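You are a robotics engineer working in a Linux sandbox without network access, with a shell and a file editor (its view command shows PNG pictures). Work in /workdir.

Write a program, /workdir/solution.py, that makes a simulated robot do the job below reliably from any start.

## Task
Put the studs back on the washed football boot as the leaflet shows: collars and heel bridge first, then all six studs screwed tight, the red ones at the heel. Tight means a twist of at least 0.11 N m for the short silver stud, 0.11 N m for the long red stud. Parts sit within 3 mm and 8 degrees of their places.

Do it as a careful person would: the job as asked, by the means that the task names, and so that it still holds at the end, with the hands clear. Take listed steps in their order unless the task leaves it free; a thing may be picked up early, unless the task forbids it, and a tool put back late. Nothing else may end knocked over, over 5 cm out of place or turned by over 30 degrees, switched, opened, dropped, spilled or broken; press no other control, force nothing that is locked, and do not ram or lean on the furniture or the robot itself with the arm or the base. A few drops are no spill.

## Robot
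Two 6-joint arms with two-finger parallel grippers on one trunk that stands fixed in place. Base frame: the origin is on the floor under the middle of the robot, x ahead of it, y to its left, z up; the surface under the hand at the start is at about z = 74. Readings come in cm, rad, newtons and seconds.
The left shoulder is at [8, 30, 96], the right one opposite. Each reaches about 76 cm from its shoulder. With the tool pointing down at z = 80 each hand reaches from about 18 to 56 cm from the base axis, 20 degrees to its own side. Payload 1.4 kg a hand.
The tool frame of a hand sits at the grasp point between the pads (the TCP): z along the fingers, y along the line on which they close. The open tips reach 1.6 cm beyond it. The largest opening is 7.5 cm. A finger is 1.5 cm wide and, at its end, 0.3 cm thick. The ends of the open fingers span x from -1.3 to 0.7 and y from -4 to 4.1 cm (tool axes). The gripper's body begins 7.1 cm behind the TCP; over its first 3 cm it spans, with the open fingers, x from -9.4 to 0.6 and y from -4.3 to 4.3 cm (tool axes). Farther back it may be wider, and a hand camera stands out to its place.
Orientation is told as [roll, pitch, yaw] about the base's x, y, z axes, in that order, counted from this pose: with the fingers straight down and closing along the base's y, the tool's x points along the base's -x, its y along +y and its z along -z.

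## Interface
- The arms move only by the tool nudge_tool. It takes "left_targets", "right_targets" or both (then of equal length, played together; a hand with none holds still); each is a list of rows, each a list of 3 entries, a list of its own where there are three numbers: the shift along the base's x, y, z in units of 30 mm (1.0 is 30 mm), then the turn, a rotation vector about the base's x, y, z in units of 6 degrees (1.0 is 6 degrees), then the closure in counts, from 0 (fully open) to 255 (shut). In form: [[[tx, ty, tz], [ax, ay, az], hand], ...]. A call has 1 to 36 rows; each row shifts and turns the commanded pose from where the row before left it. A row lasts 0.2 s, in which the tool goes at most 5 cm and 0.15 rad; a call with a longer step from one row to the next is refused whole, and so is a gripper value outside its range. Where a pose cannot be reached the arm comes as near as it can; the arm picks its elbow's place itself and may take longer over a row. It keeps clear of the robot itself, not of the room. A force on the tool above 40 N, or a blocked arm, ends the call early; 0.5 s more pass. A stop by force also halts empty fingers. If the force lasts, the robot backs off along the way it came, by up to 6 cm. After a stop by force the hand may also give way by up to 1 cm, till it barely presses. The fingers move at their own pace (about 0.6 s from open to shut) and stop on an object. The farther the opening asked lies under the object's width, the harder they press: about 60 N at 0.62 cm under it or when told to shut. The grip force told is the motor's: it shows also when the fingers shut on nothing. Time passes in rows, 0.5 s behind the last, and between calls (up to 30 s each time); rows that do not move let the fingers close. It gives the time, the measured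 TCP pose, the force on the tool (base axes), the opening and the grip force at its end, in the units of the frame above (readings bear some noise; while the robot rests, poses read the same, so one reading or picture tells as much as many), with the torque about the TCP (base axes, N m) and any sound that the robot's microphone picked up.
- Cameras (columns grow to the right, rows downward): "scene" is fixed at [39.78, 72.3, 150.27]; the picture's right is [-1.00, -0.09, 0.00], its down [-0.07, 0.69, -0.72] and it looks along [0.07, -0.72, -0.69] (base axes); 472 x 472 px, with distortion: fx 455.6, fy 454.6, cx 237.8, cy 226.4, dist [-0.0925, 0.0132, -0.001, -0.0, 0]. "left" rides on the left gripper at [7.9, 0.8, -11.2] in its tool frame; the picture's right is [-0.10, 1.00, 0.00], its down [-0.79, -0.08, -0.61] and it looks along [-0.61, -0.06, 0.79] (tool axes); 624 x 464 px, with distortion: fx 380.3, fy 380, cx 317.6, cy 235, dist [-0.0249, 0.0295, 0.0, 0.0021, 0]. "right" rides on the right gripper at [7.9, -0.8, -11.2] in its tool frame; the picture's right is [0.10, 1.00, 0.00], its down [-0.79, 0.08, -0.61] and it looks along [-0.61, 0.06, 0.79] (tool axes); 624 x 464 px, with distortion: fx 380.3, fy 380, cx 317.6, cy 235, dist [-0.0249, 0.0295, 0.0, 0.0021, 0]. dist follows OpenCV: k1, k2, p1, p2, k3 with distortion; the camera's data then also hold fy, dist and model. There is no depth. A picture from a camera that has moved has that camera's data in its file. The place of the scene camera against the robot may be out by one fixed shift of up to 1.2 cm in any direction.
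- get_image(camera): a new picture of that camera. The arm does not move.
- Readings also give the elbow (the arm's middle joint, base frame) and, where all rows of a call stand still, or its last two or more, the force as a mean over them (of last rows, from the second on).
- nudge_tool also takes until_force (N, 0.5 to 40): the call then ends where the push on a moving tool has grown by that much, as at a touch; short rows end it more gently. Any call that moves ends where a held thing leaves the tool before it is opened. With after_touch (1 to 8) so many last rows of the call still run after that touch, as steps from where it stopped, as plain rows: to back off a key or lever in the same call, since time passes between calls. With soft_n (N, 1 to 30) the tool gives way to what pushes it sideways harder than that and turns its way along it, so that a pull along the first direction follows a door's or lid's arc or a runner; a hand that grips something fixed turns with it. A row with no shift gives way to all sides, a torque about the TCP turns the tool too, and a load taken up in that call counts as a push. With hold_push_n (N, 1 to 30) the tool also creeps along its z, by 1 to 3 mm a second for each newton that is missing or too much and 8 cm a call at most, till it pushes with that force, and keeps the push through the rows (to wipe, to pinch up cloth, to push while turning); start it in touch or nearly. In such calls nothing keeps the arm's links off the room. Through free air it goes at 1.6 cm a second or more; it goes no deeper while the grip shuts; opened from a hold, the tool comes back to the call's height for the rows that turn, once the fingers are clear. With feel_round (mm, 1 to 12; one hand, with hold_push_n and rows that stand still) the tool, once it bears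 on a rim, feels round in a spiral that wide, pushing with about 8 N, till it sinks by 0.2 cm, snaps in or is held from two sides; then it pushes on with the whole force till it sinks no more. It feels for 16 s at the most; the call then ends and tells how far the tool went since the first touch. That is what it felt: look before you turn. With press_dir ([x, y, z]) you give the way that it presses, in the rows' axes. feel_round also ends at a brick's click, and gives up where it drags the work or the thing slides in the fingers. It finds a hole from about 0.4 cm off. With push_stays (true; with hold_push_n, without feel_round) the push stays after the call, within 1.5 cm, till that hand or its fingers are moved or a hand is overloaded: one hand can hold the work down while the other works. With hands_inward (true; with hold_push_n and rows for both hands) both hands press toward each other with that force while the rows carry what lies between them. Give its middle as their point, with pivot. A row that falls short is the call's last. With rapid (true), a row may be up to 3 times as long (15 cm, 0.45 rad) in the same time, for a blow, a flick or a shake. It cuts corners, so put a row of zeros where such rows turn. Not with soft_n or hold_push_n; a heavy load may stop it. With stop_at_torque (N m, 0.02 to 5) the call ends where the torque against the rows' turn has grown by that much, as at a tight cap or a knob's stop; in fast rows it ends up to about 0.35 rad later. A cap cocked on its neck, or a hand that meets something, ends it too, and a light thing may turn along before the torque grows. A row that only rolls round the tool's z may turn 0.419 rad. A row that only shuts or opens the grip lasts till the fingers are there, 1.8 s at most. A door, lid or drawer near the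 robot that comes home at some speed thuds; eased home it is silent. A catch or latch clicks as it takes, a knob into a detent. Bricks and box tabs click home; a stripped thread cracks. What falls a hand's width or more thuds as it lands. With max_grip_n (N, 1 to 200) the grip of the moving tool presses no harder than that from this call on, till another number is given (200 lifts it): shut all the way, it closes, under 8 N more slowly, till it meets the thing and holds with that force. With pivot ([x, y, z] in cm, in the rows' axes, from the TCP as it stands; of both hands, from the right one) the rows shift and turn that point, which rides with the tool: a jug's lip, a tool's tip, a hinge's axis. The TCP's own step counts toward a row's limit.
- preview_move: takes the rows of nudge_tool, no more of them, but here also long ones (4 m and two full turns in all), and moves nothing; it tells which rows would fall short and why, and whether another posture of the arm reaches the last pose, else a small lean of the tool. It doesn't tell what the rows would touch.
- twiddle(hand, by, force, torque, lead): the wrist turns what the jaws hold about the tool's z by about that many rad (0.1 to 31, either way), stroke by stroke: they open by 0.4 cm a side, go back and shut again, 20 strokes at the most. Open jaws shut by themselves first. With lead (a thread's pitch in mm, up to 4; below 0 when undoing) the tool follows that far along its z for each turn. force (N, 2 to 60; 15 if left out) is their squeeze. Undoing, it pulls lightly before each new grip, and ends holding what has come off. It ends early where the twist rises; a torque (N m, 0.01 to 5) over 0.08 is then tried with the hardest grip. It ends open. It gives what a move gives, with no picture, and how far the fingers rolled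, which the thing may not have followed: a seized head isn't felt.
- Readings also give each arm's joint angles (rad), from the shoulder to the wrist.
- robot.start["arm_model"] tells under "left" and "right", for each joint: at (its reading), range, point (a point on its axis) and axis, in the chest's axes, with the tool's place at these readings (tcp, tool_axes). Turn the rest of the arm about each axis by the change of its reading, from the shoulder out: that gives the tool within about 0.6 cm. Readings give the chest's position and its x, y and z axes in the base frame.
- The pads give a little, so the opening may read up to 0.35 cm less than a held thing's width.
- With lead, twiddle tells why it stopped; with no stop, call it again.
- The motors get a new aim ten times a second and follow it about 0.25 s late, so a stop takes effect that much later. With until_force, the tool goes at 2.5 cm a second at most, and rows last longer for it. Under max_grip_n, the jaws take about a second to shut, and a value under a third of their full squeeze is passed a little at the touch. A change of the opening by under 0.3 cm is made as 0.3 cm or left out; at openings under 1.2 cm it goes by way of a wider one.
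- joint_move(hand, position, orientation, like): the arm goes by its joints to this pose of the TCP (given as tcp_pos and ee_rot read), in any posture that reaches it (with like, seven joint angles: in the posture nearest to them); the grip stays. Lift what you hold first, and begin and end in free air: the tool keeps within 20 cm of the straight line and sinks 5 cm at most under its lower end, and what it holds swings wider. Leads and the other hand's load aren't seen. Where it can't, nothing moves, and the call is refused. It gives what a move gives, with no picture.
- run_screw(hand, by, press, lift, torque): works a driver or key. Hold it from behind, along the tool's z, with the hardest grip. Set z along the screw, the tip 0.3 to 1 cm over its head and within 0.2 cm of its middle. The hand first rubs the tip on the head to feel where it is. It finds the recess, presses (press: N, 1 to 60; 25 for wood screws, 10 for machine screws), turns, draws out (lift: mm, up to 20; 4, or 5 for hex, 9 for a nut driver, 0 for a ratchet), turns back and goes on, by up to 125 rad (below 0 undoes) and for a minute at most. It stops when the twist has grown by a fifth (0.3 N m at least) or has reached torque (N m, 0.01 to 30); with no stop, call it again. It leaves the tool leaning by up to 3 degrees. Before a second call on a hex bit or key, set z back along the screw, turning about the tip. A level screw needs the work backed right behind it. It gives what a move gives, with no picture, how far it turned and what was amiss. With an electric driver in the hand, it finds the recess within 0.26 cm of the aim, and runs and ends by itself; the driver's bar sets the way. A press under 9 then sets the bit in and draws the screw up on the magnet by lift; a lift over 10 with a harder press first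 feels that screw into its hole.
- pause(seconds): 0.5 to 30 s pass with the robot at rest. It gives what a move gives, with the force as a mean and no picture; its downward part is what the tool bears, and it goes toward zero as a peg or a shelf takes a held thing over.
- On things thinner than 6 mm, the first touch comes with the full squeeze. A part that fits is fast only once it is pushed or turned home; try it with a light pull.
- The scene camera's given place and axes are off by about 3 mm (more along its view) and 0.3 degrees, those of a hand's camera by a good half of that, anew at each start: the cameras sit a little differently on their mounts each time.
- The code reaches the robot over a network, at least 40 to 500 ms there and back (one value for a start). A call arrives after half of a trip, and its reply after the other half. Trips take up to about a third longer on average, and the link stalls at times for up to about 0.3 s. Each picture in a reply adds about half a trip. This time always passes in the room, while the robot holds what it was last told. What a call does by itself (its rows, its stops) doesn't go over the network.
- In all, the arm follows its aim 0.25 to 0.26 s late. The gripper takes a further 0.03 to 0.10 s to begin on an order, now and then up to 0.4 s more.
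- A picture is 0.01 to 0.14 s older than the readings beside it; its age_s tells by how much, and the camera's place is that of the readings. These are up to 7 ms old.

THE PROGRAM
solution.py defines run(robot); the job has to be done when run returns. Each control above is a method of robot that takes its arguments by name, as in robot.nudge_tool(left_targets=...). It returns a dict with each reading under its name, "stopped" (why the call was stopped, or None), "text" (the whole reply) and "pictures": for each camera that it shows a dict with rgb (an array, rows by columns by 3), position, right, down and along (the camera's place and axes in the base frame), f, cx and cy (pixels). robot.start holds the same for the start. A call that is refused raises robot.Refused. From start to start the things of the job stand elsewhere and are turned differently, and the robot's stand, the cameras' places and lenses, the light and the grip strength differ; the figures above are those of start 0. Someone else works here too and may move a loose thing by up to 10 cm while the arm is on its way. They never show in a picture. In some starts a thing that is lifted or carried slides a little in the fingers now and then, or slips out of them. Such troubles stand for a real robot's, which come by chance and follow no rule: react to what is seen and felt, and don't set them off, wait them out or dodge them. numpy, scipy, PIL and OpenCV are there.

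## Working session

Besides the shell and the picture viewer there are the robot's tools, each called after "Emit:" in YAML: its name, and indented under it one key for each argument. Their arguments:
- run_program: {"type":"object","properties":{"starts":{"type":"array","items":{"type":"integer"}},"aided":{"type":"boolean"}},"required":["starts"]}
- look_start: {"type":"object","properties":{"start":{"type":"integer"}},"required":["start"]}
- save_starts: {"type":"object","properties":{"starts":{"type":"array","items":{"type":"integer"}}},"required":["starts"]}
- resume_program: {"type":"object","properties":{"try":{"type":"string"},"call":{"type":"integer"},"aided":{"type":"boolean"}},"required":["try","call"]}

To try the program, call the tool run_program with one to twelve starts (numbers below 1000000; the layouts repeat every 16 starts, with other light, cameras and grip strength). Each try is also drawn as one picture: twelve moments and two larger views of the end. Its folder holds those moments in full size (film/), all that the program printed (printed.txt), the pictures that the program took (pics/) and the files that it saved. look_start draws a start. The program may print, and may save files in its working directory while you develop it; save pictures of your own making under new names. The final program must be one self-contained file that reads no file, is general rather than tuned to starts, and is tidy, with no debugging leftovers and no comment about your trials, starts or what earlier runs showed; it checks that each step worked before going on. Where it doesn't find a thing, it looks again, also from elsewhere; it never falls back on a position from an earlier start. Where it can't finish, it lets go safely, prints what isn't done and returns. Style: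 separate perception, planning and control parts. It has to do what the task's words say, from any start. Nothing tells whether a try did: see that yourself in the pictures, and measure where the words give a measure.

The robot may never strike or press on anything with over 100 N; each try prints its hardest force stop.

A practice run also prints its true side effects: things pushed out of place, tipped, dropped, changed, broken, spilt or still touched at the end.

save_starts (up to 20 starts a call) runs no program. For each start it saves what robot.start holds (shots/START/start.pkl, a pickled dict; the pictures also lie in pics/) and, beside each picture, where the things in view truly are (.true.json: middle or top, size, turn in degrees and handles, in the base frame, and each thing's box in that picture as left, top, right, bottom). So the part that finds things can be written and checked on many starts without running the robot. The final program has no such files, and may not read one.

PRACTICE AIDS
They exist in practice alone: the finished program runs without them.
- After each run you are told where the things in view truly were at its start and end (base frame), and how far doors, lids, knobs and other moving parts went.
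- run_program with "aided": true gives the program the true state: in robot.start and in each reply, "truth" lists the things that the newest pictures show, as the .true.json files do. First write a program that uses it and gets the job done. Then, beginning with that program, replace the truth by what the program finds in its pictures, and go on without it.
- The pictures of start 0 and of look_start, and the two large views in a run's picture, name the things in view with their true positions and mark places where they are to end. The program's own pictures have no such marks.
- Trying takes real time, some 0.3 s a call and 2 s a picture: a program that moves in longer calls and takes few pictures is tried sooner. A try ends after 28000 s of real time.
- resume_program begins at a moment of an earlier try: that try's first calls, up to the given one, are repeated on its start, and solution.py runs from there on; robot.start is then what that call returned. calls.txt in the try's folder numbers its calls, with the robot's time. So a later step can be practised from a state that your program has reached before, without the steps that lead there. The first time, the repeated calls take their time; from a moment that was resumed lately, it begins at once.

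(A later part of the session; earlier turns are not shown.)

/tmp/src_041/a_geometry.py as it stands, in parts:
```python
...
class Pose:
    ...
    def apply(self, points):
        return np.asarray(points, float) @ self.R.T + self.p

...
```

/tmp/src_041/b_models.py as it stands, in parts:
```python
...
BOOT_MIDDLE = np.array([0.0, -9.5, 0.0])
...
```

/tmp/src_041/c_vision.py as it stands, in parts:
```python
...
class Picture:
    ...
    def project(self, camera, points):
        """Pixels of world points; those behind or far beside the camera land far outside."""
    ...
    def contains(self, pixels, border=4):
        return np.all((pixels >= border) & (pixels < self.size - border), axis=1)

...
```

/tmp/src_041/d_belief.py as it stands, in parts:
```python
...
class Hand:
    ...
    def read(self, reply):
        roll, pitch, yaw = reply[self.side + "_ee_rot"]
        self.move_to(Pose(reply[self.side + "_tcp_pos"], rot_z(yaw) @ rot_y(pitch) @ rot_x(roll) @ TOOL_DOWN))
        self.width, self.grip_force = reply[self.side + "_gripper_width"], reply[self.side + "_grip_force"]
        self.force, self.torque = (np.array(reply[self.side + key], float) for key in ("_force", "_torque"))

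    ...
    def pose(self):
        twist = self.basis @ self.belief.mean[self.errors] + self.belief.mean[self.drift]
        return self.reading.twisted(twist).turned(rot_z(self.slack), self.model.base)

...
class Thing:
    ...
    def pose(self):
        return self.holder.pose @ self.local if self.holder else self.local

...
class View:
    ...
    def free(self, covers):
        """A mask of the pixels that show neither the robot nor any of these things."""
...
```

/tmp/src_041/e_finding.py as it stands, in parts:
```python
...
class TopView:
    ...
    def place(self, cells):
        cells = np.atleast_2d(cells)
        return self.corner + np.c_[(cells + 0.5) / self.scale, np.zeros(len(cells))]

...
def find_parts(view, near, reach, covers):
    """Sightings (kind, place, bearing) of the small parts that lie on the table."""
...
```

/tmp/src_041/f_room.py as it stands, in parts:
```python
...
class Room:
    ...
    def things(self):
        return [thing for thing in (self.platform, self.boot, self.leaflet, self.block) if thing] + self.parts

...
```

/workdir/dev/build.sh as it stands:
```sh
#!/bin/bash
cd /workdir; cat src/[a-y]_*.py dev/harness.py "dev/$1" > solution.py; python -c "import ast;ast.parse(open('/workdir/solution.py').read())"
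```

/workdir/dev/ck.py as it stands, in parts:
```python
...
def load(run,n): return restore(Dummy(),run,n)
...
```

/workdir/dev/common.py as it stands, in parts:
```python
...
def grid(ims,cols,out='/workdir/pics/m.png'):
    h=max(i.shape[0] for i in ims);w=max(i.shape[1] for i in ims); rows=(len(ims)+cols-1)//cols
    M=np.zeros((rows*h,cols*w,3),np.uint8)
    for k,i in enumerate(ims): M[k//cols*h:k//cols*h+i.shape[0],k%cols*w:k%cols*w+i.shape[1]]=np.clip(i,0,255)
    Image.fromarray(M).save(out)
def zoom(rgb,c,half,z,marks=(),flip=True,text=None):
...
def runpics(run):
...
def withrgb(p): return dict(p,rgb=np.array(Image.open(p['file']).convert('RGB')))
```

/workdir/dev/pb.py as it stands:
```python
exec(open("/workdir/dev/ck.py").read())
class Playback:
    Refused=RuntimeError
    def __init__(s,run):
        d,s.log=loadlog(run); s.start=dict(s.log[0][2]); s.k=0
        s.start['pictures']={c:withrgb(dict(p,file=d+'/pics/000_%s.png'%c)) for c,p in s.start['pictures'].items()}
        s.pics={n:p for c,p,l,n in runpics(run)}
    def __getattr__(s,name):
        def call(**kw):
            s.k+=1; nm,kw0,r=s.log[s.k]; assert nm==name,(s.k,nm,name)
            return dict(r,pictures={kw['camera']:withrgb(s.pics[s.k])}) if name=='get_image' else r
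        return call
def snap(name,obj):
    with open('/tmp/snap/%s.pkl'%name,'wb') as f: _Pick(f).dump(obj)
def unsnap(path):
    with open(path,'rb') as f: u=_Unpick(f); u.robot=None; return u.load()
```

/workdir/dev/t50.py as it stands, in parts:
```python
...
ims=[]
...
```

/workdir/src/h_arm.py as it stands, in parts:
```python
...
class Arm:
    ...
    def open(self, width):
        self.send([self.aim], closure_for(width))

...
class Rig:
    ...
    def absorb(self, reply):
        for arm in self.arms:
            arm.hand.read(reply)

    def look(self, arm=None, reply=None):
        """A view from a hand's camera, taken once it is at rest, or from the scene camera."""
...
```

Emit:
run_program:
  starts: [208,209,210,211,212,213,214,215,217,218,221,222]
  aided: true

```text
start 208: the program ran to its end; ended at 2062 s after 1149 calls; force stops 0; side effects: none; picture: runs/041_start208/film.png
truly, at the start (base frame, cm): yellow stud collar middle [52.4, 26.4, 74.5], turned 75.0 degrees; yellow stud collar middle [57.7, 38.1, 74.5], turned 165.0 degrees; yellow stud collar middle [44.5, 16.1, 74.5], turned 145.0 degrees; yellow stud collar middle [62.6, 16.6, 74.5], turned -84.0 degrees; white heel bridge middle [73.0, 19.2, 74.5], turned 116.0 degrees; short silver stud middle [42.3, -24.1, 76.0], turned -95.0 degrees; short silver stud middle [41.8, -28.7, 76.0], turned -78.0 degrees; short silver stud middle [46.7, -24.5, 76.0], turned -61.0 degrees; short silver stud middle [46.3, -29.1, 76.0], turned -44.0 degrees; long red stud middle [51.2, -25.0, 76.3], turned -27.0 degrees; long red stud middle [50.8, -29.5, 76.3], turned -10.0 degrees; stud block middle [46.5, -26.8, 75.0], turned -95.0 degrees
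truly, at the end (base frame, cm): yellow stud collar middle [53.0, -12.0, 89.8], turned 24.0 degrees; yellow stud collar middle [51.6, -6.1, 89.8], turned 81.0 degrees; yellow stud collar middle [57.4, -12.0, 89.8], turned 37.0 degrees; yellow stud collar middle [57.9, -6.0, 89.8], turned -120.0 degrees; white heel bridge middle [55.0, 6.8, 89.8], turned 90.0 degrees; short silver stud middle [51.7, -6.0, 90.3], turned -120.0 degrees; short silver stud middle [53.0, -12.0, 90.3], turned -84.0 degrees; short silver stud middle [57.4, -12.0, 90.3], turned -68.0 degrees; short silver stud middle [57.9, -6.0, 90.3], turned -68.0 degrees; long red stud middle [53.0, 6.8, 90.6], turned -24.0 degrees; long red stud middle [57.0, 6.8, 90.6], turned -48.0 degrees; stud block middle [46.0, -27.0, 75.0], turned -94.0 degrees
Trouble: the collar is not where it was.
END calls 1149 time 2062.1 cpu 46

start 209: the program ran to its end; ended at 2056 s after 1095 calls; force stops 0; side effects: none; picture: runs/041_start209/film.png
truly, at the start (base frame, cm): yellow stud collar middle [34.6, 35.1, 74.5], turned 16.0 degrees; yellow stud collar middle [38.7, 49.1, 74.5], turned -49.0 degrees; yellow stud collar middle [53.6, 34.7, 74.5], turned -128.0 degrees; yellow stud collar middle [54.5, 27.7, 74.5], turned -51.0 degrees; white heel bridge middle [77.0, 37.6, 74.5], turned -70.0 degrees; short silver stud middle [50.0, -5.5, 74.7], turned 152.0 degrees; short silver stud middle [40.9, -18.1, 76.0], turned -62.0 degrees; short silver stud middle [44.4, -12.7, 76.0], turned -45.0 degrees; short silver stud middle [45.3, -17.2, 76.0], turned -28.0 degrees; long red stud middle [48.8, -11.9, 76.3], turned -11.0 degrees; long red stud middle [49.7, -16.4, 76.3],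 turned 6.0 degrees; stud block middle [44.8, -15.0, 75.0], turned -79.0 degrees
truly, at the end (base frame, cm): yellow stud collar middle [48.1, 3.0, 89.8], turned -61.0 degrees; yellow stud collar middle [52.8, 9.0, 89.8], turned -118.0 degrees; yellow stud collar middle [52.4, 3.0, 89.8], turned 169.0 degrees; yellow stud collar middle [46.7, 9.0, 89.8], turned -1.0 degrees; white heel bridge middle [50.0, 21.8, 89.8], turned -90.0 degrees; short silver stud middle [46.6, 9.0, 90.3], turned 39.0 degrees; short silver stud middle [52.8, 9.0, 90.3], turned -48.0 degrees; short silver stud middle [52.4, 3.0, 90.3], turned -57.0 degrees; short silver stud middle [48.0, 3.0, 90.3], turned -78.0 degrees; long red stud middle [52.0, 21.8, 90.6], turned 22.0 degrees; long red stud middle [48.0, 21.8, 90.6], turned 23.0 degrees
END calls 1095 time 2056.3 cpu 51

start 210: the program ran to its end; ended at 1832 s after 1066 calls; force stops 0; side effects: none; picture: runs/041_start210/film.png
truly, at the start (base frame, cm): yellow stud collar middle [38.8, 19.6, 74.5], turned -72.0 degrees; yellow stud collar middle [53.8, 29.1, 74.5], turned 114.0 degrees; yellow stud collar middle [43.4, 12.7, 74.5], turned 93.0 degrees; yellow stud collar middle [43.8, 31.0, 74.5], turned 57.0 degrees; white heel bridge middle [75.6, 27.8, 74.5], turned 127.0 degrees; short silver stud middle [39.5, -23.7, 76.0], turned -68.0 degrees; short silver stud middle [41.3, -27.9, 76.0], turned -51.0 degrees; short silver stud middle [43.7, -22.0, 76.0], turned -34.0 degrees; short silver stud middle [45.4, -26.2, 76.0], turned -17.0 degrees; long red stud middle [47.9, -20.3, 76.3], turned 0.0 degrees; long red stud middle [49.6, -24.6, 76.3], turned 17.0 degrees; stud block middle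 [44.6, -24.1, 75.0], turned -68.0 degrees; leaflet middle [72.0, -2.7, 87.3], turned -86.0 degrees
truly, at the end (base frame, cm): yellow stud collar middle [52.4, -7.0, 89.8], turned -146.0 degrees; yellow stud collar middle [52.8, -1.0, 89.8], turned 64.0 degrees; yellow stud collar middle [46.7, -1.0, 89.8], turned -1.0 degrees; yellow stud collar middle [48.0, -7.0, 89.8], turned -11.0 degrees; white heel bridge middle [50.0, 11.7, 89.8], turned 90.0 degrees; short silver stud middle [52.4, -7.0, 90.3], turned -123.0 degrees; short silver stud middle [48.0, -7.0, 90.3], turned -121.0 degrees; short silver stud middle [52.8, -1.0, 90.3], turned -104.0 degrees; short silver stud middle [46.6, -1.0, 90.3], turned 14.0 degrees; long red stud middle [48.0, 11.8, 90.6], turned 22.0 degrees; long red stud middle [52.0, 11.8, 90.6], turned 11.0 degrees; stud block middle [43.8, -24.0, 75.0], turned -68.0 degrees
END calls 1066 time 1831.9 cpu 43

start 211: the program ran to its end; ended at 1959 s after 1046 calls; force stops 0; side effects: none; picture: runs/041_start211/film.png
truly, at the start (base frame, cm): yellow stud collar middle [34.0, -16.4, 74.5], turned -95.0 degrees; yellow stud collar middle [45.8, -10.2, 74.5], turned 93.0 degrees; yellow stud collar middle [62.0, -13.3, 74.5], turned 42.0 degrees; yellow stud collar middle [58.6, 2.3, 74.5], turned -158.0 degrees; white heel bridge middle [51.0, -4.9, 74.5], turned -99.0 degrees; short silver stud middle [48.8, -43.9, 76.0], turned -106.0 degrees; short silver stud middle [47.5, -48.4, 76.0], turned -89.0 degrees; short silver stud middle [53.1, -45.2, 76.0], turned -72.0 degrees; short silver stud middle [51.8, -49.6, 76.0], turned -55.0 degrees; long red stud middle [57.4, -46.5, 76.3], turned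 -38.0 degrees; long red stud middle [56.1, -50.9, 76.3], turned -21.0 degrees; stud block middle [52.5, -47.4, 75.0], turned -106.0 degrees
truly, at the end (base frame, cm): yellow stud collar middle [48.0, -37.0, 89.8], turned -98.0 degrees; yellow stud collar middle [46.6, -31.0, 89.8], turned 108.0 degrees; yellow stud collar middle [52.8, -31.0, 89.8], turned 72.0 degrees; yellow stud collar middle [52.4, -37.0, 89.8], turned 150.0 degrees; white heel bridge middle [50.0, -18.2, 89.8], turned -90.0 degrees; short silver stud middle [48.0, -37.0, 90.3], turned 153.0 degrees; short silver stud middle [52.4, -37.0, 90.3], turned -99.0 degrees; short silver stud middle [46.6, -31.0, 90.3], turned -153.0 degrees; short silver stud middle [52.8, -31.0, 90.3], turned -55.0 degrees; long red stud middle [48.0, -18.2, 90.6], turned -72.0 degrees; long red stud middle [52.0, -18.2, 90.6], turned -13.0 degrees; stud block middle [51.7, -47.1, 75.0], turned -108.0 degrees
Trouble: the collar is not where it was.
END calls 1046 time 1958.6 cpu 40

start 212: the program ran to its end; ended at 1983 s after 1106 calls; force stops 0; side effects: none; picture: runs/041_start212/film.png
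truly, at the start (base frame, cm): yellow stud collar middle [47.4, 27.5, 74.5], turned -7.0 degrees; yellow stud collar middle [47.4, 41.1, 74.5], turned 165.0 degrees; yellow stud collar middle [51.7, 31.7, 74.5], turned -17.0 degrees; white heel bridge middle [65.3, 30.9, 74.5], turned 5.0 degrees; short silver stud middle [35.9, -18.5, 76.0], turned -71.0 degrees; short silver stud middle [37.4, -22.9, 76.0], turned -54.0 degrees; short silver stud middle [40.2, -17.1, 76.0], turned -37.0 degrees; short silver stud middle [41.7, -21.4, 76.0], turned -20.0 degrees; long red stud middle [44.4, -15.6, 76.3], turned -3.0 degrees; long red stud middle [45.9, -19.9, 76.3], turned 14.0 degrees; stud block middle [40.9, -19.2, 75.0], turned -71.0 degrees; leaflet middle [77.8, -7.2, 87.3], turned -86.0 degrees
truly, at the end (base frame, cm): yellow stud collar middle [52.4, -7.0, 89.8], turned -60.0 degrees; yellow stud collar middle [48.0, -7.0, 89.8], turned 106.0 degrees; yellow stud collar middle [46.7, -1.0, 89.8], turned 28.0 degrees; yellow stud collar middle [52.9, -1.1, 89.8], turned -47.0 degrees; white heel bridge middle [49.9, 11.8, 89.8], turned -90.0 degrees; short silver stud middle [52.4, -7.0, 90.3], turned -84.0 degrees; short silver stud middle [48.0, -7.0, 90.3], turned -96.0 degrees; short silver stud middle [52.8, -1.0, 90.3], turned -100.0 degrees; short silver stud middle [46.7, -1.0, 90.3], turned -9.0 degrees; long red stud middle [52.0, 11.8, 90.6], turned 15.0 degrees; long red stud middle [48.0, 11.8, 90.6], turned 10.0 degrees; stud block middle [39.9, -19.0, 75.0], turned -68.0 degrees
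END calls 1106 time 1982.9 cpu 45

start 213: the program ran to its end; ended at 2323 s after 1106 calls; force stops 0; side effects: none; picture: runs/041_start213/film.png
truly, at the start (base frame, cm): yellow stud collar middle [28.2, 4.3, 74.5], turned 68.0 degrees; yellow stud collar middle [33.8, 23.0, 74.5], turned -116.0 degrees; yellow stud collar middle [61.6, 7.5, 74.5], turned 49.0 degrees; yellow stud collar middle [44.3, 23.0, 74.5], turned -73.0 degrees; white heel bridge middle [61.6, 15.1, 74.5], turned 30.0 degrees; short silver stud middle [38.9, -21.3, 76.0], turned -92.0 degrees; short silver stud middle [51.6, -31.6, 74.7], turned 78.0 degrees; short silver stud middle [43.4, -21.5, 76.0], turned -58.0 degrees; short silver stud middle [43.2, -26.1, 76.0], turned -41.0 degrees; long red stud middle [47.9, -21.7, 76.3], turned -24.0 degrees; long red stud middle [47.7, -26.3, 76.3], turned -7.0 degrees; stud block middle [43.3, -23.8, 75.0], turned -92.0 degrees
truly, at the end (base frame, cm): yellow stud collar middle [52.8, -6.0, 89.8], turned 28.0 degrees; yellow stud collar middle [52.4, -12.0, 89.8], turned -176.0 degrees; yellow stud collar middle [46.6, -6.0, 89.8], turned 68.0 degrees; yellow stud collar middle [48.0, -12.0, 89.8], turned -117.0 degrees; white heel bridge middle [50.0, 6.7, 89.8], turned 90.0 degrees; short silver stud middle [52.9, -6.0, 90.3], turned -121.0 degrees; short silver stud middle [46.7, -6.0, 90.3], turned 48.0 degrees; short silver stud middle [48.0, -12.0, 90.3], turned -67.0 degrees; short silver stud middle [52.4, -12.0, 90.3], turned -69.0 degrees; long red stud middle [48.0, 6.8, 90.6], turned -79.0 degrees; long red stud middle [52.0, 6.8, 90.6], turned 5.0 degrees; stud block middle [43.0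, -24.0, 75.0], turned -92.0 degrees
END calls 1106 time 2323.2 cpu 39

start 214: the program ran to its end; ended at 1834 s after 1070 calls; force stops 0; side effects: none; picture: runs/041_start214/film.png
truly, at the start (base frame, cm): yellow stud collar middle [19.6, 41.0, 74.5], turned 69.0 degrees; yellow stud collar middle [42.5, 50.3, 74.5], turned -122.0 degrees; yellow stud collar middle [33.2, 63.3, 74.5], turned -70.0 degrees; white heel bridge middle [29.9, 46.2, 74.5], turned -156.0 degrees; short silver stud middle [55.7, 16.3, 76.0], turned -69.0 degrees; short silver stud middle [57.3, 12.0, 76.0], turned -52.0 degrees; short silver stud middle [59.9, 17.9, 76.0], turned -35.0 degrees; short silver stud middle [61.5, 13.6, 76.0], turned -18.0 degrees; long red stud middle [64.1, 19.5, 76.3], turned -1.0 degrees; long red stud middle [65.7, 15.2, 76.3], turned 16.0 degrees; stud block middle [60.7, 15.7, 75.0], turned -69.0 degrees; leaflet middle [56.7, 59.0, 87.3], turned -42.0 degrees; black drip cup middle [61.2, -63.6, 75.0], turned -140.0 degrees
truly, at the end (base frame, cm): yellow stud collar middle [52.7, 28.6, 89.8], turned -22.0 degrees; yellow stud collar middle [49.6, 25.5, 89.8], turned -33.0 degrees; yellow stud collar middle [44.2, 28.7, 89.8], turned -118.0 degrees; yellow stud collar middle [48.6, 33.1, 89.8], turned -120.0 degrees; white heel bridge middle [37.6, 40.1, 89.8], turned -45.0 degrees; short silver stud middle [49.5, 25.5, 90.3], turned -90.0 degrees; short silver stud middle [52.6, 28.6, 90.3], turned -71.0 degrees; short silver stud middle [44.3, 28.7, 90.3], turned -55.0 degrees; short silver stud middle [48.7, 33.1, 90.3], turned -21.0 degrees; long red stud middle [39.0, 41.6, 90.6], turned -26.0 degrees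; long red stud middle [36.2, 38.7, 90.6], turned 25.0 degrees; leaflet middle [56.7, 59.0, 87.3], turned -42.0 degrees
Trouble: the collar is not where it was.
Trouble: the fingers missed the red stud.
END calls 1070 time 1833.8 cpu 43

start 215: the program ran to its end; ended at 2126 s after 1129 calls; force stops 0; side effects: none; picture: runs/041_start215/film.png
truly, at the start (base frame, cm): yellow stud collar middle [35.1, 13.7, 74.5], turned 6.0 degrees; yellow stud collar middle [43.5, 17.8, 74.5], turned -135.0 degrees; yellow stud collar middle [51.5, 9.0, 74.5], turned -157.0 degrees; yellow stud collar middle [37.5, 19.4, 74.5], turned -68.0 degrees; white heel bridge middle [62.3, 16.4, 74.5], turned -170.0 degrees; short silver stud middle [43.4, -38.6, 76.0], turned -59.0 degrees; short silver stud middle [45.7, -42.6, 76.0], turned -42.0 degrees; short silver stud middle [47.2, -36.4, 76.0], turned -25.0 degrees; short silver stud middle [49.6, -40.3, 76.0], turned -8.0 degrees; long red stud middle [51.1, -34.1, 76.3], turned 9.0 degrees; long red stud middle [53.5, -38.0, 76.3], turned 26.0 degrees; stud block middle [48.4, -38.3, 75.0], turned -59.0 degrees; leaflet middle [74.2, -10.6, 87.3], turned -100.0 degrees
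truly, at the end (base frame, cm): yellow stud collar middle [52.9, -11.0, 89.8], turned -49.0 degrees; yellow stud collar middle [46.6, -11.0, 89.8], turned -164.0 degrees; yellow stud collar middle [52.4, -17.0, 89.8], turned -150.0 degrees; white heel bridge middle [50.0, 1.8, 89.8], turned -90.0 degrees; short silver stud middle [52.8, -11.0, 90.3], turned -8.0 degrees; short silver stud middle [46.7, -11.0, 90.3], turned -11.0 degrees; long red stud middle [52.0, 1.8, 90.6], turned 11.0 degrees; long red stud middle [48.0, 1.8, 90.6], turned 28.0 degrees; stud block middle [47.4, -38.2, 75.0], turned -59.0 degrees
END calls 1129 time 2125.8 cpu 42

start 217: the program ran to its end; ended at 1898 s after 1070 calls; force stops 0; side effects: none; picture: runs/041_start217/film.png
truly, at the start (base frame, cm): yellow stud collar middle [55.9, 29.4, 74.5], turned 89.0 degrees; yellow stud collar middle [50.0, 43.9, 74.5], turned 97.0 degrees; yellow stud collar middle [62.4, 25.1, 74.5], turned 43.0 degrees; yellow stud collar middle [52.0, 31.0, 74.5], turned -163.0 degrees; white heel bridge middle [67.0, 39.3, 74.5], turned 174.0 degrees; short silver stud middle [40.2, -14.7, 76.0], turned -79.0 degrees; short silver stud middle [41.1, -19.2, 76.0], turned -62.0 degrees; short silver stud middle [44.6, -13.8, 76.0], turned -45.0 degrees; short silver stud middle [45.5, -18.4, 76.0], turned -28.0 degrees; long red stud middle [49.0, -13.0, 76.3], turned -11.0 degrees; long red stud middle [49.9, -17.5, 76.3], turned 6.0 degrees; stud block middle [45.0, -16.1, 75.0], turned -79.0 degrees
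truly, at the end (base frame, cm): yellow stud collar middle [57.9, 4.0, 89.8], turned 68.0 degrees; yellow stud collar middle [57.4, -1.9, 89.8], turned 43.0 degrees; yellow stud collar middle [51.7, 4.0, 89.8], turned 27.0 degrees; yellow stud collar middle [53.0, -1.9, 89.8], turned 157.0 degrees; white heel bridge middle [55.0, 16.7, 89.8], turned 90.0 degrees; short silver stud middle [51.7, 4.0, 90.3], turned -78.0 degrees; short silver stud middle [53.0, -2.0, 90.3], turned -58.0 degrees; short silver stud middle [57.4, -2.0, 90.3], turned -55.0 degrees; short silver stud middle [57.9, 4.0, 90.3], turned -55.0 degrees; long red stud middle [57.0, 16.8, 90.6], turned 23.0 degrees; long red stud middle [53.0, 16.8, 90.6], turned -36.0 degrees; black drip cup middle [-1.7, -73.3, 75.0], turned 175.0 degrees
END calls 1070 time 1898.0 cpu 43

start 218: the program ran to its end; ended at 2033 s after 1102 calls; force stops 0; side effects: none; picture: runs/041_start218/film.png
truly, at the start (base frame, cm): yellow stud collar middle [44.3, 9.0, 74.5], turned 70.0 degrees; yellow stud collar middle [54.3, 18.0, 74.5], turned 164.0 degrees; yellow stud collar middle [62.2, 15.8, 74.5], turned -111.0 degrees; yellow stud collar middle [57.8, 25.8, 74.5], turned -54.0 degrees; white heel bridge middle [64.9, 26.1, 74.5], turned 172.0 degrees; short silver stud middle [48.2, -18.5, 76.0], turned -113.0 degrees; short silver stud middle [46.4, -22.7, 76.0], turned -96.0 degrees; short silver stud middle [52.3, -20.3, 76.0], turned -79.0 degrees; short silver stud middle [50.5, -24.5, 76.0], turned -62.0 degrees; long red stud middle [56.4, -22.0, 76.3], turned -45.0 degrees; long red stud middle [54.6, -26.2, 76.3], turned -28.0 degrees; stud block middle [51.4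, -22.4, 75.0], turned -113.0 degrees
truly, at the end (base frame, cm): yellow stud collar middle [57.4, -12.0, 89.8], turned 14.0 degrees; yellow stud collar middle [51.7, -6.0, 89.8], turned 88.0 degrees; yellow stud collar middle [53.0, -12.0, 89.8], turned 164.0 degrees; yellow stud collar middle [57.8, -6.0, 89.8], turned -86.0 degrees; white heel bridge middle [55.0, 6.8, 89.8], turned 88.0 degrees; short silver stud middle [53.0, -12.0, 90.3], turned -124.0 degrees; short silver stud middle [57.9, -6.0, 90.3], turned -127.0 degrees; short silver stud middle [51.6, -6.0, 90.3], turned -113.0 degrees; short silver stud middle [57.4, -12.0, 90.3], turned -66.0 degrees; long red stud middle [53.0, 6.8, 90.6], turned -48.0 degrees; long red stud middle [57.0, 6.8, 90.6], turned -32.0 degrees
Trouble: the collar is not where it was.
END calls 1102 time 2033.3 cpu 49

start 221: the program ran to its end; ended at 1919 s after 1103 calls; force stops 0; side effects: none; picture: runs/041_start221/film.png
truly, at the start (base frame, cm): yellow stud collar middle [45.4, 22.4, 74.5], turned -78.0 degrees; yellow stud collar middle [51.4, 23.0, 74.5], turned -81.0 degrees; yellow stud collar middle [59.1, 17.1, 74.5], turned 92.0 degrees; yellow stud collar middle [43.6, 28.3, 74.5], turned -114.0 degrees; white heel bridge middle [59.0, 33.9, 74.5], turned 153.0 degrees; short silver stud middle [41.2, -24.9, 76.0], turned -66.0 degrees; short silver stud middle [43.1, -29.1, 76.0], turned -49.0 degrees; short silver stud middle [45.3, -23.1, 76.0], turned -32.0 degrees; short silver stud middle [47.2, -27.3, 76.0], turned -15.0 degrees; long red stud middle [49.4, -21.2, 76.3], turned 2.0 degrees; long red stud middle [51.3, -25.4, 76.3], turned 19.0 degrees;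 stud block middle [46.2, -25.2, 75.0], turned -66.0 degrees; leaflet middle [79.8, -12.8, 87.3], turned -107.0 degrees
truly, at the end (base frame, cm): yellow stud collar middle [57.4, -12.0, 89.8], turned -111.0 degrees; yellow stud collar middle [57.8, -6.0, 89.8], turned -110.0 degrees; yellow stud collar middle [51.7, -6.0, 89.8], turned 38.0 degrees; yellow stud collar middle [53.0, -12.1, 89.8], turned 159.0 degrees; white heel bridge middle [55.0, 6.7, 89.8], turned 90.0 degrees; short silver stud middle [57.8, -6.0, 90.3], turned -65.0 degrees; short silver stud middle [53.0, -12.0, 90.3], turned -96.0 degrees; short silver stud middle [51.6, -6.0, 90.3], turned -57.0 degrees; short silver stud middle [57.4, -12.0, 90.3], turned -24.0 degrees; long red stud middle [57.0, 6.8, 90.6], turned -23.0 degrees; long red stud middle [53.0, 6.8, 90.6], turned 11.0 degrees; stud block middle [45.6, -25.3, 75.0], turned -67.0 degrees
END calls 1103 time 1918.6 cpu 35

start 222: the program ran to its end; ended at 1753 s after 962 calls; force stops 0; side effects: none; picture: runs/041_start222/film.png
truly, at the start (base frame, cm): yellow stud collar middle [41.6, 39.6, 74.5], turned 118.0 degrees; yellow stud collar middle [61.6, 27.4, 74.5], turned -64.0 degrees; yellow stud collar middle [43.0, 49.6, 74.5], turned -170.0 degrees; white heel bridge middle [67.7, 37.2, 74.5], turned -142.0 degrees; short silver stud middle [42.8, -2.7, 76.0], turned -128.0 degrees; short silver stud middle [48.3, -20.0, 74.7], turned -84.0 degrees; short silver stud middle [46.3, -5.4, 76.0], turned -94.0 degrees; short silver stud middle [43.5, -9.1, 76.0], turned -77.0 degrees; long red stud middle [49.8, -8.2, 76.3], turned -60.0 degrees; long red stud middle [47.0, -11.8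, 76.3], turned -43.0 degrees; stud block middle [44.9, -7.2, 75.0], turned -128.0 degrees; leaflet middle [80.5, 10.3, 87.3], turned -93.0 degrees
truly, at the end (base frame, cm): yellow stud collar middle [52.4, 3.0, 89.8], turned 26.0 degrees; yellow stud collar middle [52.8, 9.0, 89.8], turned -143.0 degrees; yellow stud collar middle [46.7, 9.0, 89.8], turned -69.0 degrees; yellow stud collar middle [48.0, 3.0, 89.8], turned 112.0 degrees; white heel bridge middle [50.0, 21.8, 89.8], turned -90.0 degrees; short silver stud middle [48.0, 3.0, 90.3], turned -172.0 degrees; short silver stud middle [42.7, 3.9, 74.7], turned 16.0 degrees; short silver stud middle [52.8, 9.0, 90.3], turned -163.0 degrees; short silver stud middle [52.4, 3.0, 90.3], turned -87.0 degrees; long red stud middle [49.6, -8.2, 76.3], turned -59.0 degrees; long red stud middle [46.9, -11.8, 76.3], turned -42.0 degrees; black drip cup middle [-6.7, -68.3, 75.0], turned 175.0 degrees
Trouble: the silver stud is not where it was.
Trouble: no silver stud is to be seen within reach.
Trouble: no silver stud is to be seen within reach.
Trouble: no silver stud is to be seen within reach.
Trouble: no silver stud is to be seen within reach.
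Trouble: no silver stud is to be seen within reach.
Not done: 1 x silver stud, 2 x red stud
END calls 962 time 1752.7 cpu 70
```

```bash
cd /workdir/runs; grep "tight\|seated" 041_start215/trace.txt | cut -c1-90; grep -B22 -A40 -m1 MISHAP 041_start222/trace.txt | cut -c1-190; grep -B8 -A12 "fingers missed" 041_start214/trace.txt | cut -c1-170
```

```text
92 seated [ 51.46 -18.05  89.42] ([52.4, -17.0, 89.8], -145.0, 0)
138 seated [ 52.05 -12.03  89.34] ([52.8, -11.0, 89.8], -29.0, 0)
171 seated [ 47.12 -17.94  89.34] ([48.0, -17.0, 89.8], -111.0, 0)
202 seated [ 45.82 -11.94  89.35] ([46.6, -11.1, 89.8], -159.0, 0)
270 seated [49.38  0.82 89.27] ([49.9, 1.8, 89.8], -90.0, 0)
406 tight ([52.4, -17.0, 90.3], -24.0, 0) strokes 19 +0.1 -0.0 -0.0 -0.0 -0.0 +0.1 -0.0 +0
547 tight ([52.8, -11.0, 90.3], -8.0, 0) strokes 19 -0.1 +0.0 +0.0 -0.1 -0.0 +0.0 +0.1 +0.
689 tight ([48.0, -17.0, 90.3], -66.0, 0) strokes 19 +0.1 -0.1 +0.0 +0.0 -0.0 -0.0 -0.0 +0
828 tight ([46.7, -11.0, 90.3], -11.0, 0) strokes 19 +0.2 -0.0 +0.1 +0.0 +0.1 -0.1 -0.0 +0
974 tight ([52.0, 1.8, 90.6], 10.0, 0) strokes 0  ::  
1124 tight ([48.0, 1.8, 90.6], 28.0, 0) strokes 1 -0.1 :: |1116 z-0.1 1.37 1.48 1.40 1.30 
685  refit True silver stud [ 48.05 -19.66  74.67] h-177
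688  refit True silver stud [ 48.04 -19.66  74.67] h-177
692  shut r p [ 47.46 -19.76  75.92] lag [ 0.09 -0.05  0.28] F [0.4 0.6 0.8] w 1.46
693 took 1.46 [ 0.21 -0.   -0.09]
693  route r 3 [34.48  0.88 79.32] y-270 t33
697  fit 
697  agree 0.59
700  fit 
700  agree 0.30
700  fit si0.71
706 lowered [ 0.03 -0.08  0.05] r p [34.51  0.79 76.1 ] lag [0.12 0.14 0.85] F [-0.7  0.9  3. ] w 1.46
709 choose 0.72 left silver stud [34.56  1.87 74.67] grip [34.56  1.1  75.85] y-90 t-10 to [46.16  9.33 90.78]
709  route r 1 [ 17.47 -46.38 100.  ] y-55 t4
710  route l 1 [30.34  4.45 87.47] y-45 t10
712  fit wo1.00
712  refit True silver stud [34.69  1.46 74.67] h82
712  route l 1 [32.77  2.94 79.56] y-44 t30
714  refit False silver stud [34.69  1.46 74.67] h82
714 choose 0.74 right silver stud [34.69  1.46 74.67] grip [34.8   2.22 75.85] y82 t-10 to [46.1   9.29 90.78]
714  route l 2 [ 17.47  46.38 100.  ] y55 t4
716  route r 2 [34.8   2.22 79.35] y82 t-10
719  refit False silver stud [34.69  1.46 74.67] h82
719 MISHAP the silver stud is not where it was  
720  route r 2 [ 17.47 -46.38 100.  ] y-55 t4
723  fit co1.00 | br0.79 br0.89 | co0.91 | co0.83 | co0.79
723  fit wo1.00
723 study [49.38 22.09 89.28] leaf 0.98 [44.31 -6.94 74.  ] [('red', 46, -12), ('red', 49, -8)]
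723 CHECKPOINT Step(kind='silver stud', socket=array([ -3.3, -12.8,   0. ])) t=1266
724  fit co1.00 | br0.79 br0.91 | co0.91 | co0.83 | co0.79
724  fit wo1.00
724 study [49.39 22.09 89.28] leaf 0.98 [44.31 -6.95 74.  ] [('red', 46, -12), ('red', 49, -8)]
724  route l 1 [33.75 12.47 90.97] y-31 t10
726  fit br1.00
726 study [49.4  22.09 89.28] leaf 0.98 [44.32 -6.96 74.  ] [('red', 46, -12), ('red', 49, -8)]
726  route l 1 [43.43 26.95 96.3 ] y-4 t10
728  fit co1.00 | br0.72 br0.56 | co0.94 | co0.88
728 study [49.39 22.1  89.29] leaf 0.98 [44.31 -6.95 74.  ] [('red', 46, -12), ('red', 49, -8)]
728  route l 1 [32.96 26.93 90.97] y-5 t10
730  fit 
730 study [49.39 22.1  89.29] leaf 0.98 [44.31 -6.95 74.  ] [('red', 46, -12), ('red', 49, -8)]
730  route l 1 [ 48.02  15.2  100.92] y-18 t20
732  fit co1.00 | br0.72 | co1.00 | co0.96 | co1.00
732 study [49.39 22.09 89.28] leaf 0.98 [44.31 -6.95 74.  ] [('red', 46, -12), ('red', 49, -8)]
732  route l 1 [ 17.47  46.38 100.  ] y55 t4
733  route r 1 [ 44.79 -12.6   89.31] y23 t20
735  fit 
735  fit wo1.00
735 study [49.39 22.09 89.29] leaf 0.98 [44.3  -6.96 74.  ] [('red', 46, -12), ('red', 49, -8)]
735  route r 1 [25.14  1.21 90.95] y82 t10
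737  fit br0.74
737 study [49.39 22.09 89.29] leaf 0.98 [44.3  -6.96 74.  ] [('red', 46, -12), ('red', 49, -8)]
737  route r 1 [ 33.79 -12.49  90.95] y31 t10
739  fit 
739  fit wo1.00
739 study [49.39 22.09 89.29] leaf 0.98 [44.31 -6.95 74.  ] [('red', 46, -12), ('red', 49, -8)]
739  route r 1 [ 17.47 -46.38 100.  ] y-55 t4
740  route l 1 [ 47.13  27.29 100.92] y-3 t20
742  fit br0.74 br0.58 | co1.00
742 study [49.38 22.1  89.3 ] leaf 0.98 [44.3  -6.94 74.  ] [('red', 46, -12), ('red', 49, -8)]
742  route l 1 [23.21 23.75 92.1 ] y32 t-0
744  fit 
744 study [49.38 22.1  89.3 ] leaf 0.98 [44.3  -6.94 74.  ] [('red', 46, -12), ('red', 49, -8)]
744  route l 1 [25.1  -1.19 90.97] y-82 t10
910  refit True red stud [66.1  15.27 75.98] h20
910 choose 0.97 left red stud [66.1  15.27 75.98] grip [65.51 15.05 77.81] y20 t40 to [36.75 38.85 90.9 ]
910  route l 2 [65.48 15.38 81.31] y-10 t40
913  fit wo0.90 | re0.96
913  refit True red stud [66.1  15.28 75.98] h20
916  fit wo0.62 | re1.00
916  refit True red stud [66.11 15.28 75.98] h20
922  shut l p [65.66 15.24 78.05] lag [ 0.79 -0.05  0.85] F [1.9 0.  1.1] w 0.87
922 MISHAP the fingers missed the red stud  
924  route l 2 [ 17.47  46.38 100.  ] y55 t4
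927  fit re1.00 | co1.00 | co1.00 | co1.00 | br0.72 br0.80 | co1.00
927  fit 
927  fit wo1.00
927 study [38.18 40.26 89.4 ] leaf 0.98 [59.81 15.93 74.  ] [('bri', 14, 1), ('red', 65, 15), ('bri', 29, -11)]
927 CHECKPOINT Step(kind='red stud', socket=array([-2.,  0.,  0.])) t=1569
927 choose 0.99 left red stud [64.84 15.44 76.  ] grip [64.42 15.28 77.89] y22 t33 to [36.76 38.85 90.9 ]
927  route l 2 [46.34 13.88 89.95] y5 t30
930  fit wo0.78
930  fit wo0.80 | re1.00
930  refit True red stud [64.89 15.47 75.97] h22
930 choose 0.96 left red stud [64.89 15.47 75.97] grip [64.3  15.24 77.8 ] y22 t40 to [36.76 38.86 90.89]
```

View /workdir/runs/041_start222/film.png

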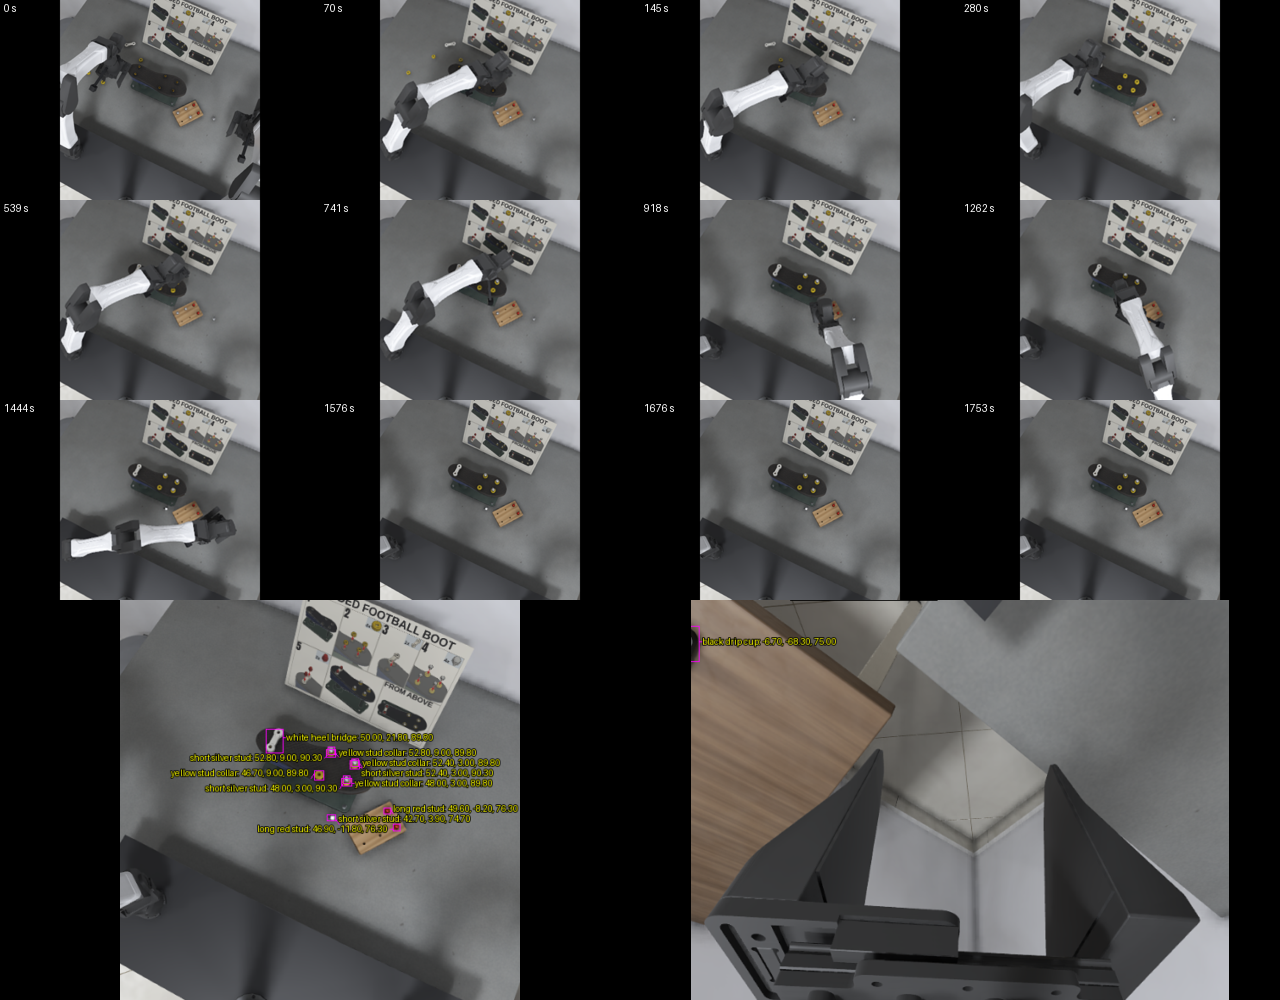

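```bash
cd /workdir/dev; cat rawm.py ck.py common.py | head -70; cat resume.sh; ls ../runs/041_start222/ck_*; python rawm.py 3 0.66 041_222:712-746
```

```text
import sys,glob,os,numpy as np,cv2
# usage: rawm.py cols scale run:a-b ...  raw pictures (hand pictures turned upright)
cols,scale=int(sys.argv[1]),float(sys.argv[2]); ims=[]
for arg in sys.argv[3:]:
    run,ns=arg.split(':'); d=(glob.glob('/workdir/runs/%s'%run.replace('_','_start')) or glob.glob('/workdir/runs/%s*'%run))[0]
    files=sorted(glob.glob(d+'/pics/*.png'),key=lambda f:int(os.path.basename(f).split('_')[0]))
    for a in ns.split(','):
        lo,hi=(map(int,a.split('-')) if '-' in a else (int(a),int(a)))
        for f in files:
            n=int(os.path.basename(f).split('_')[0])
            if lo<=n<=hi:
                im=cv2.imread(f)
                if 'scene' not in f: im=im[::-1,::-1].copy()
                if os.environ.get('CROP'): x0,y0,x1,y1=map(int,os.environ['CROP'].split(',')); im=im[y0:y1,x0:x1]
                im=cv2.resize(im,None,fx=scale,fy=scale,interpolation=cv2.INTER_AREA if scale<1 else cv2.INTER_CUBIC); cv2.putText(im,os.path.basename(f)[:-4],(4,18),0,.55,(0,255,255),2); ims.append(im)
h=max(i.shape[0] for i in ims);w=max(i.shape[1] for i in ims); M=np.zeros(((len(ims)+cols-1)//cols*h,cols*w,3),np.uint8)
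for k,i in enumerate(ims): M[k//cols*h:k//cols*h+i.shape[0],k%cols*w:k%cols*w+i.shape[1]]=i
cv2.imwrite('/workdir/pics/m.png',M)
from common import *
import re
exec(open('/workdir/dev/harness.py').read())
class Dummy: n=0
def load(run,n): return restore(Dummy(),run,n)
def base(run):
    d,log=loadlog(run); return int(re.findall(r'END calls (\d+)',open(d+'/printed.txt').read())[-1])-(sum(r is not None for _,_,r in log)-1)
def picat(run,n):
    b=base(run)
    for c,p,l,k in runpics(run):
        if k+b==n: return c,withrgb(p)
tool_=_tool
import sys,pickle,glob,time,json,os
from PIL import Image
import numpy as np
np.set_printoptions(precision=2,suppress=True,linewidth=170)
SRC='\n'.join(open(f).read() for f in sorted(glob.glob(os.environ.get('SRC','/workdir/src')+'/[a-y]_*.py')))
WHOLE='/tmp/whole%s.py'%('_old' if os.environ.get('SRC') else ''); open(WHOLE,'w').write(SRC)
exec(compile(SRC,WHOLE,'exec'))
def reading_pose(r,side):
    a=r[side+'_ee_rot']; return Pose(r[side+'_tcp_pos'],rot_z(a[2])@rot_y(a[1])@rot_x(a[0])@TOOL_DOWN)
def start(st): return pickle.load(open(f'/workdir/shots/{st}/start.pkl','rb'))
def logpics(run):
    log=pickle.load(open(glob.glob(f'/workdir/runs/{run}*/log.pkl')[0],'rb')); out=[]; last=None;n=-1
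    for name,kw,r in log:
        if r is not None: n+=1
        if r and 'left_tcp_pos' in r: last=r
        if name=='get_image': out.append((kw['camera'],r['pictures'][kw['camera']],last,n))
    return out
def grid(ims,cols,out='/workdir/pics/m.png'):
    h=max(i.shape[0] for i in ims);w=max(i.shape[1] for i in ims); rows=(len(ims)+cols-1)//cols
    M=np.zeros((rows*h,cols*w,3),np.uint8)
    for k,i in enumerate(ims): M[k//cols*h:k//cols*h+i.shape[0],k%cols*w:k%cols*w+i.shape[1]]=np.clip(i,0,255)
    Image.fromarray(M).save(out)
def zoom(rgb,c,half,z,marks=(),flip=True,text=None):
    u0=np.round(c).astype(int)-half
    im=cv2.getRectSubPix(np.ascontiguousarray(rgb),(2*half,2*half),tuple(map(float,u0+half-.5)))
    im=cv2.resize(im,None,fx=z,fy=z,interpolation=cv2.INTER_CUBIC)
    for U,col in marks:
        for u in np.reshape(U,(-1,2)):
            if np.abs(u).max()<5000: cv2.circle(im,tuple(np.round((u-u0+.5)*z-.5).astype(int)),1,col,-1)
    im=np.ascontiguousarray(im[::-1,::-1] if flip else im)
    if text: cv2.putText(im,text,(2,12),cv2.FONT_HERSHEY_SIMPLEX,.45,(0,255,255),1)
    return im
def plot(series,w=300,h=260,title=''):
    im=np.full((h,w,3),255,np.uint8); S=[(np.arange(len(s[0])),s[0]) if len(s)==1 else s for s in series]
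    X=np.concatenate([s[0] for s in S]);Y=np.concatenate([s[1] for s in S]); x0,x1,y0,y1=X.min(),X.max()+1e-9,Y.min(),Y.max()+1e-9
    f=lambda x,y:(int(35+(x-x0)/(x1-x0)*(w-45)),int(h-20-(y-y0)/(y1-y0)*(h-40)))
    for v in np.linspace(y0,y1,5): cv2.line(im,f(x0,v),f(x1,v),(220,220,220)); cv2.putText(im,'%.3g'%v,(0,f(x0,v)[1]),0,.33,(0,0,0))
    for v in np.linspace(x0,x1,5): cv2.line(im,f(v,y0),f(v,y1),(220,220,220)); cv2.putText(im,'%.3g'%v,(f(v,y0)[0]-10,h-5),0,.33,(0,0,0))
    for (x,y),c in zip(S,[(220,0,0),(0,150,0),(0,0,255),(200,150,0),(180,0,200),(0,170,200)]*3):
        p=np.array([f(a,b) for a,b in zip(x,y)]); cv2.polylines(im,[p],False,c,1,cv2.LINE_AA)
#!/bin/bash
cd /workdir; (echo "RUN,CALL='$1',$2"; cat dev/${3:-res.py}) > dev/_r.py; dev/build.sh _r.py
../runs/041_start222/ck_124.pkl
../runs/041_start222/ck_161.pkl
../runs/041_start222/ck_20.pkl
../runs/041_start222/ck_238.pkl
../runs/041_start222/ck_376.pkl
../runs/041_start222/ck_48.pkl
../runs/041_start222/ck_529.pkl
../runs/041_start222/ck_678.pkl
../runs/041_start222/ck_723.pkl
../runs/041_start222/ck_771.pkl
../runs/041_start222/ck_819.pkl
../runs/041_start222/ck_86.pkl
../runs/041_start222/ck_870.pkl
../runs/041_start222/ck_918.pkl
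../runs/041_start222/ck_962.pkl
```

View /workdir/pics/m.png

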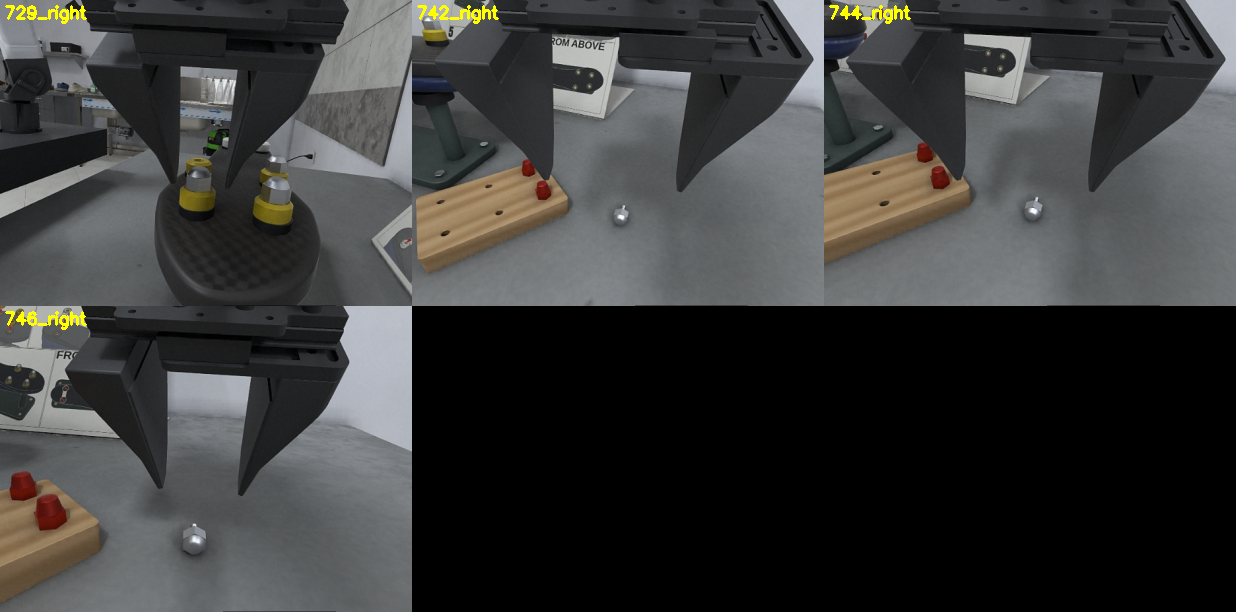

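```bash
cd /workdir/dev; sed -n 34,80p common.py; cat > t55.py <<'E'
exec(open("/workdir/dev/pb.py").read())
run='041_222'
class One:
    def __init__(s,c,p): s.c,s.p=c,p
    def get_image(s,camera): return {'pictures':{camera:s.p}}
def view_at(job,c,p,l):
    job.rig.absorb(l); job.rig.robot=One(c,withrgb(p))
    return job.rig.look({'left':job.rig.arms[0],'right':job.rig.arms[1]}.get(c))
job=load(run,771); room=job.room; target=np.array([42.1,4.2,74.6]); ims=[]
for c,p,l,n in runpics(run):
    if 719<=n<=771:
        v=view_at(job,c,p,l); u=v.picture.project(v.camera.pose,target)
        if not v.picture.contains(u)[0]: continue
        covers=room.things(); free=v.free(covers)
        print(n,c,[(s.kind,s.place[:2]) for s in find_parts(v,room.boot.pose.apply(BOOT_MIDDLE),56,covers)])
        rgb=v.picture.rgb.copy(); rgb[...,0]+=40*(free==0)
        ims.append(zoom(rgb,u[0],50,2,flip=c!='scene',text=str(n)))
grid(ims,6)
E
python t55.py
```

```text
    im=np.full((h,w,3),255,np.uint8); S=[(np.arange(len(s[0])),s[0]) if len(s)==1 else s for s in series]
    X=np.concatenate([s[0] for s in S]);Y=np.concatenate([s[1] for s in S]); x0,x1,y0,y1=X.min(),X.max()+1e-9,Y.min(),Y.max()+1e-9
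    f=lambda x,y:(int(35+(x-x0)/(x1-x0)*(w-45)),int(h-20-(y-y0)/(y1-y0)*(h-40)))
    for v in np.linspace(y0,y1,5): cv2.line(im,f(x0,v),f(x1,v),(220,220,220)); cv2.putText(im,'%.3g'%v,(0,f(x0,v)[1]),0,.33,(0,0,0))
    for v in np.linspace(x0,x1,5): cv2.line(im,f(v,y0),f(v,y1),(220,220,220)); cv2.putText(im,'%.3g'%v,(f(v,y0)[0]-10,h-5),0,.33,(0,0,0))
    for (x,y),c in zip(S,[(220,0,0),(0,150,0),(0,0,255),(200,150,0),(180,0,200),(0,170,200)]*3):
        p=np.array([f(a,b) for a,b in zip(x,y)]); cv2.polylines(im,[p],False,c,1,cv2.LINE_AA)
        for u in p: cv2.circle(im,tuple(u),2,c,-1)
    cv2.putText(im,title,(40,12),0,.4,(0,0,0)); return im
def loadlog(run):
    d=glob.glob('/workdir/runs/%s*'%run.replace('_','_start'))[0]; return d,pickle.load(open(d+'/log.pkl','rb'))
def runpics(run):
    d,log=loadlog(run); files=sorted(glob.glob(d+'/pics/*.png'),key=lambda f:int(os.path.basename(f).split('_')[0])); files=[f for f in files if not os.path.basename(f).startswith('000')]
    files=files[len(files)-sum(name=='get_image' for name,_,_ in log):]
    out=[];n=-1;k=0
    for name,kw,r in log:
        if r is not None: n+=1
        if r and 'left_tcp_pos' in r: last=r
        if name=='get_image':
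            out.append((kw['camera'],dict(r['pictures'][kw['camera']],file=files[k]),last,n)); k+=1
    return out
def withrgb(p): return dict(p,rgb=np.array(Image.open(p['file']).convert('RGB')))
719 right []
723 scene []
724 scene []
726 left []
728 left []
730 left []
735 right []
737 right []
739 right []
744 left []
768 right []
771 scene []
```

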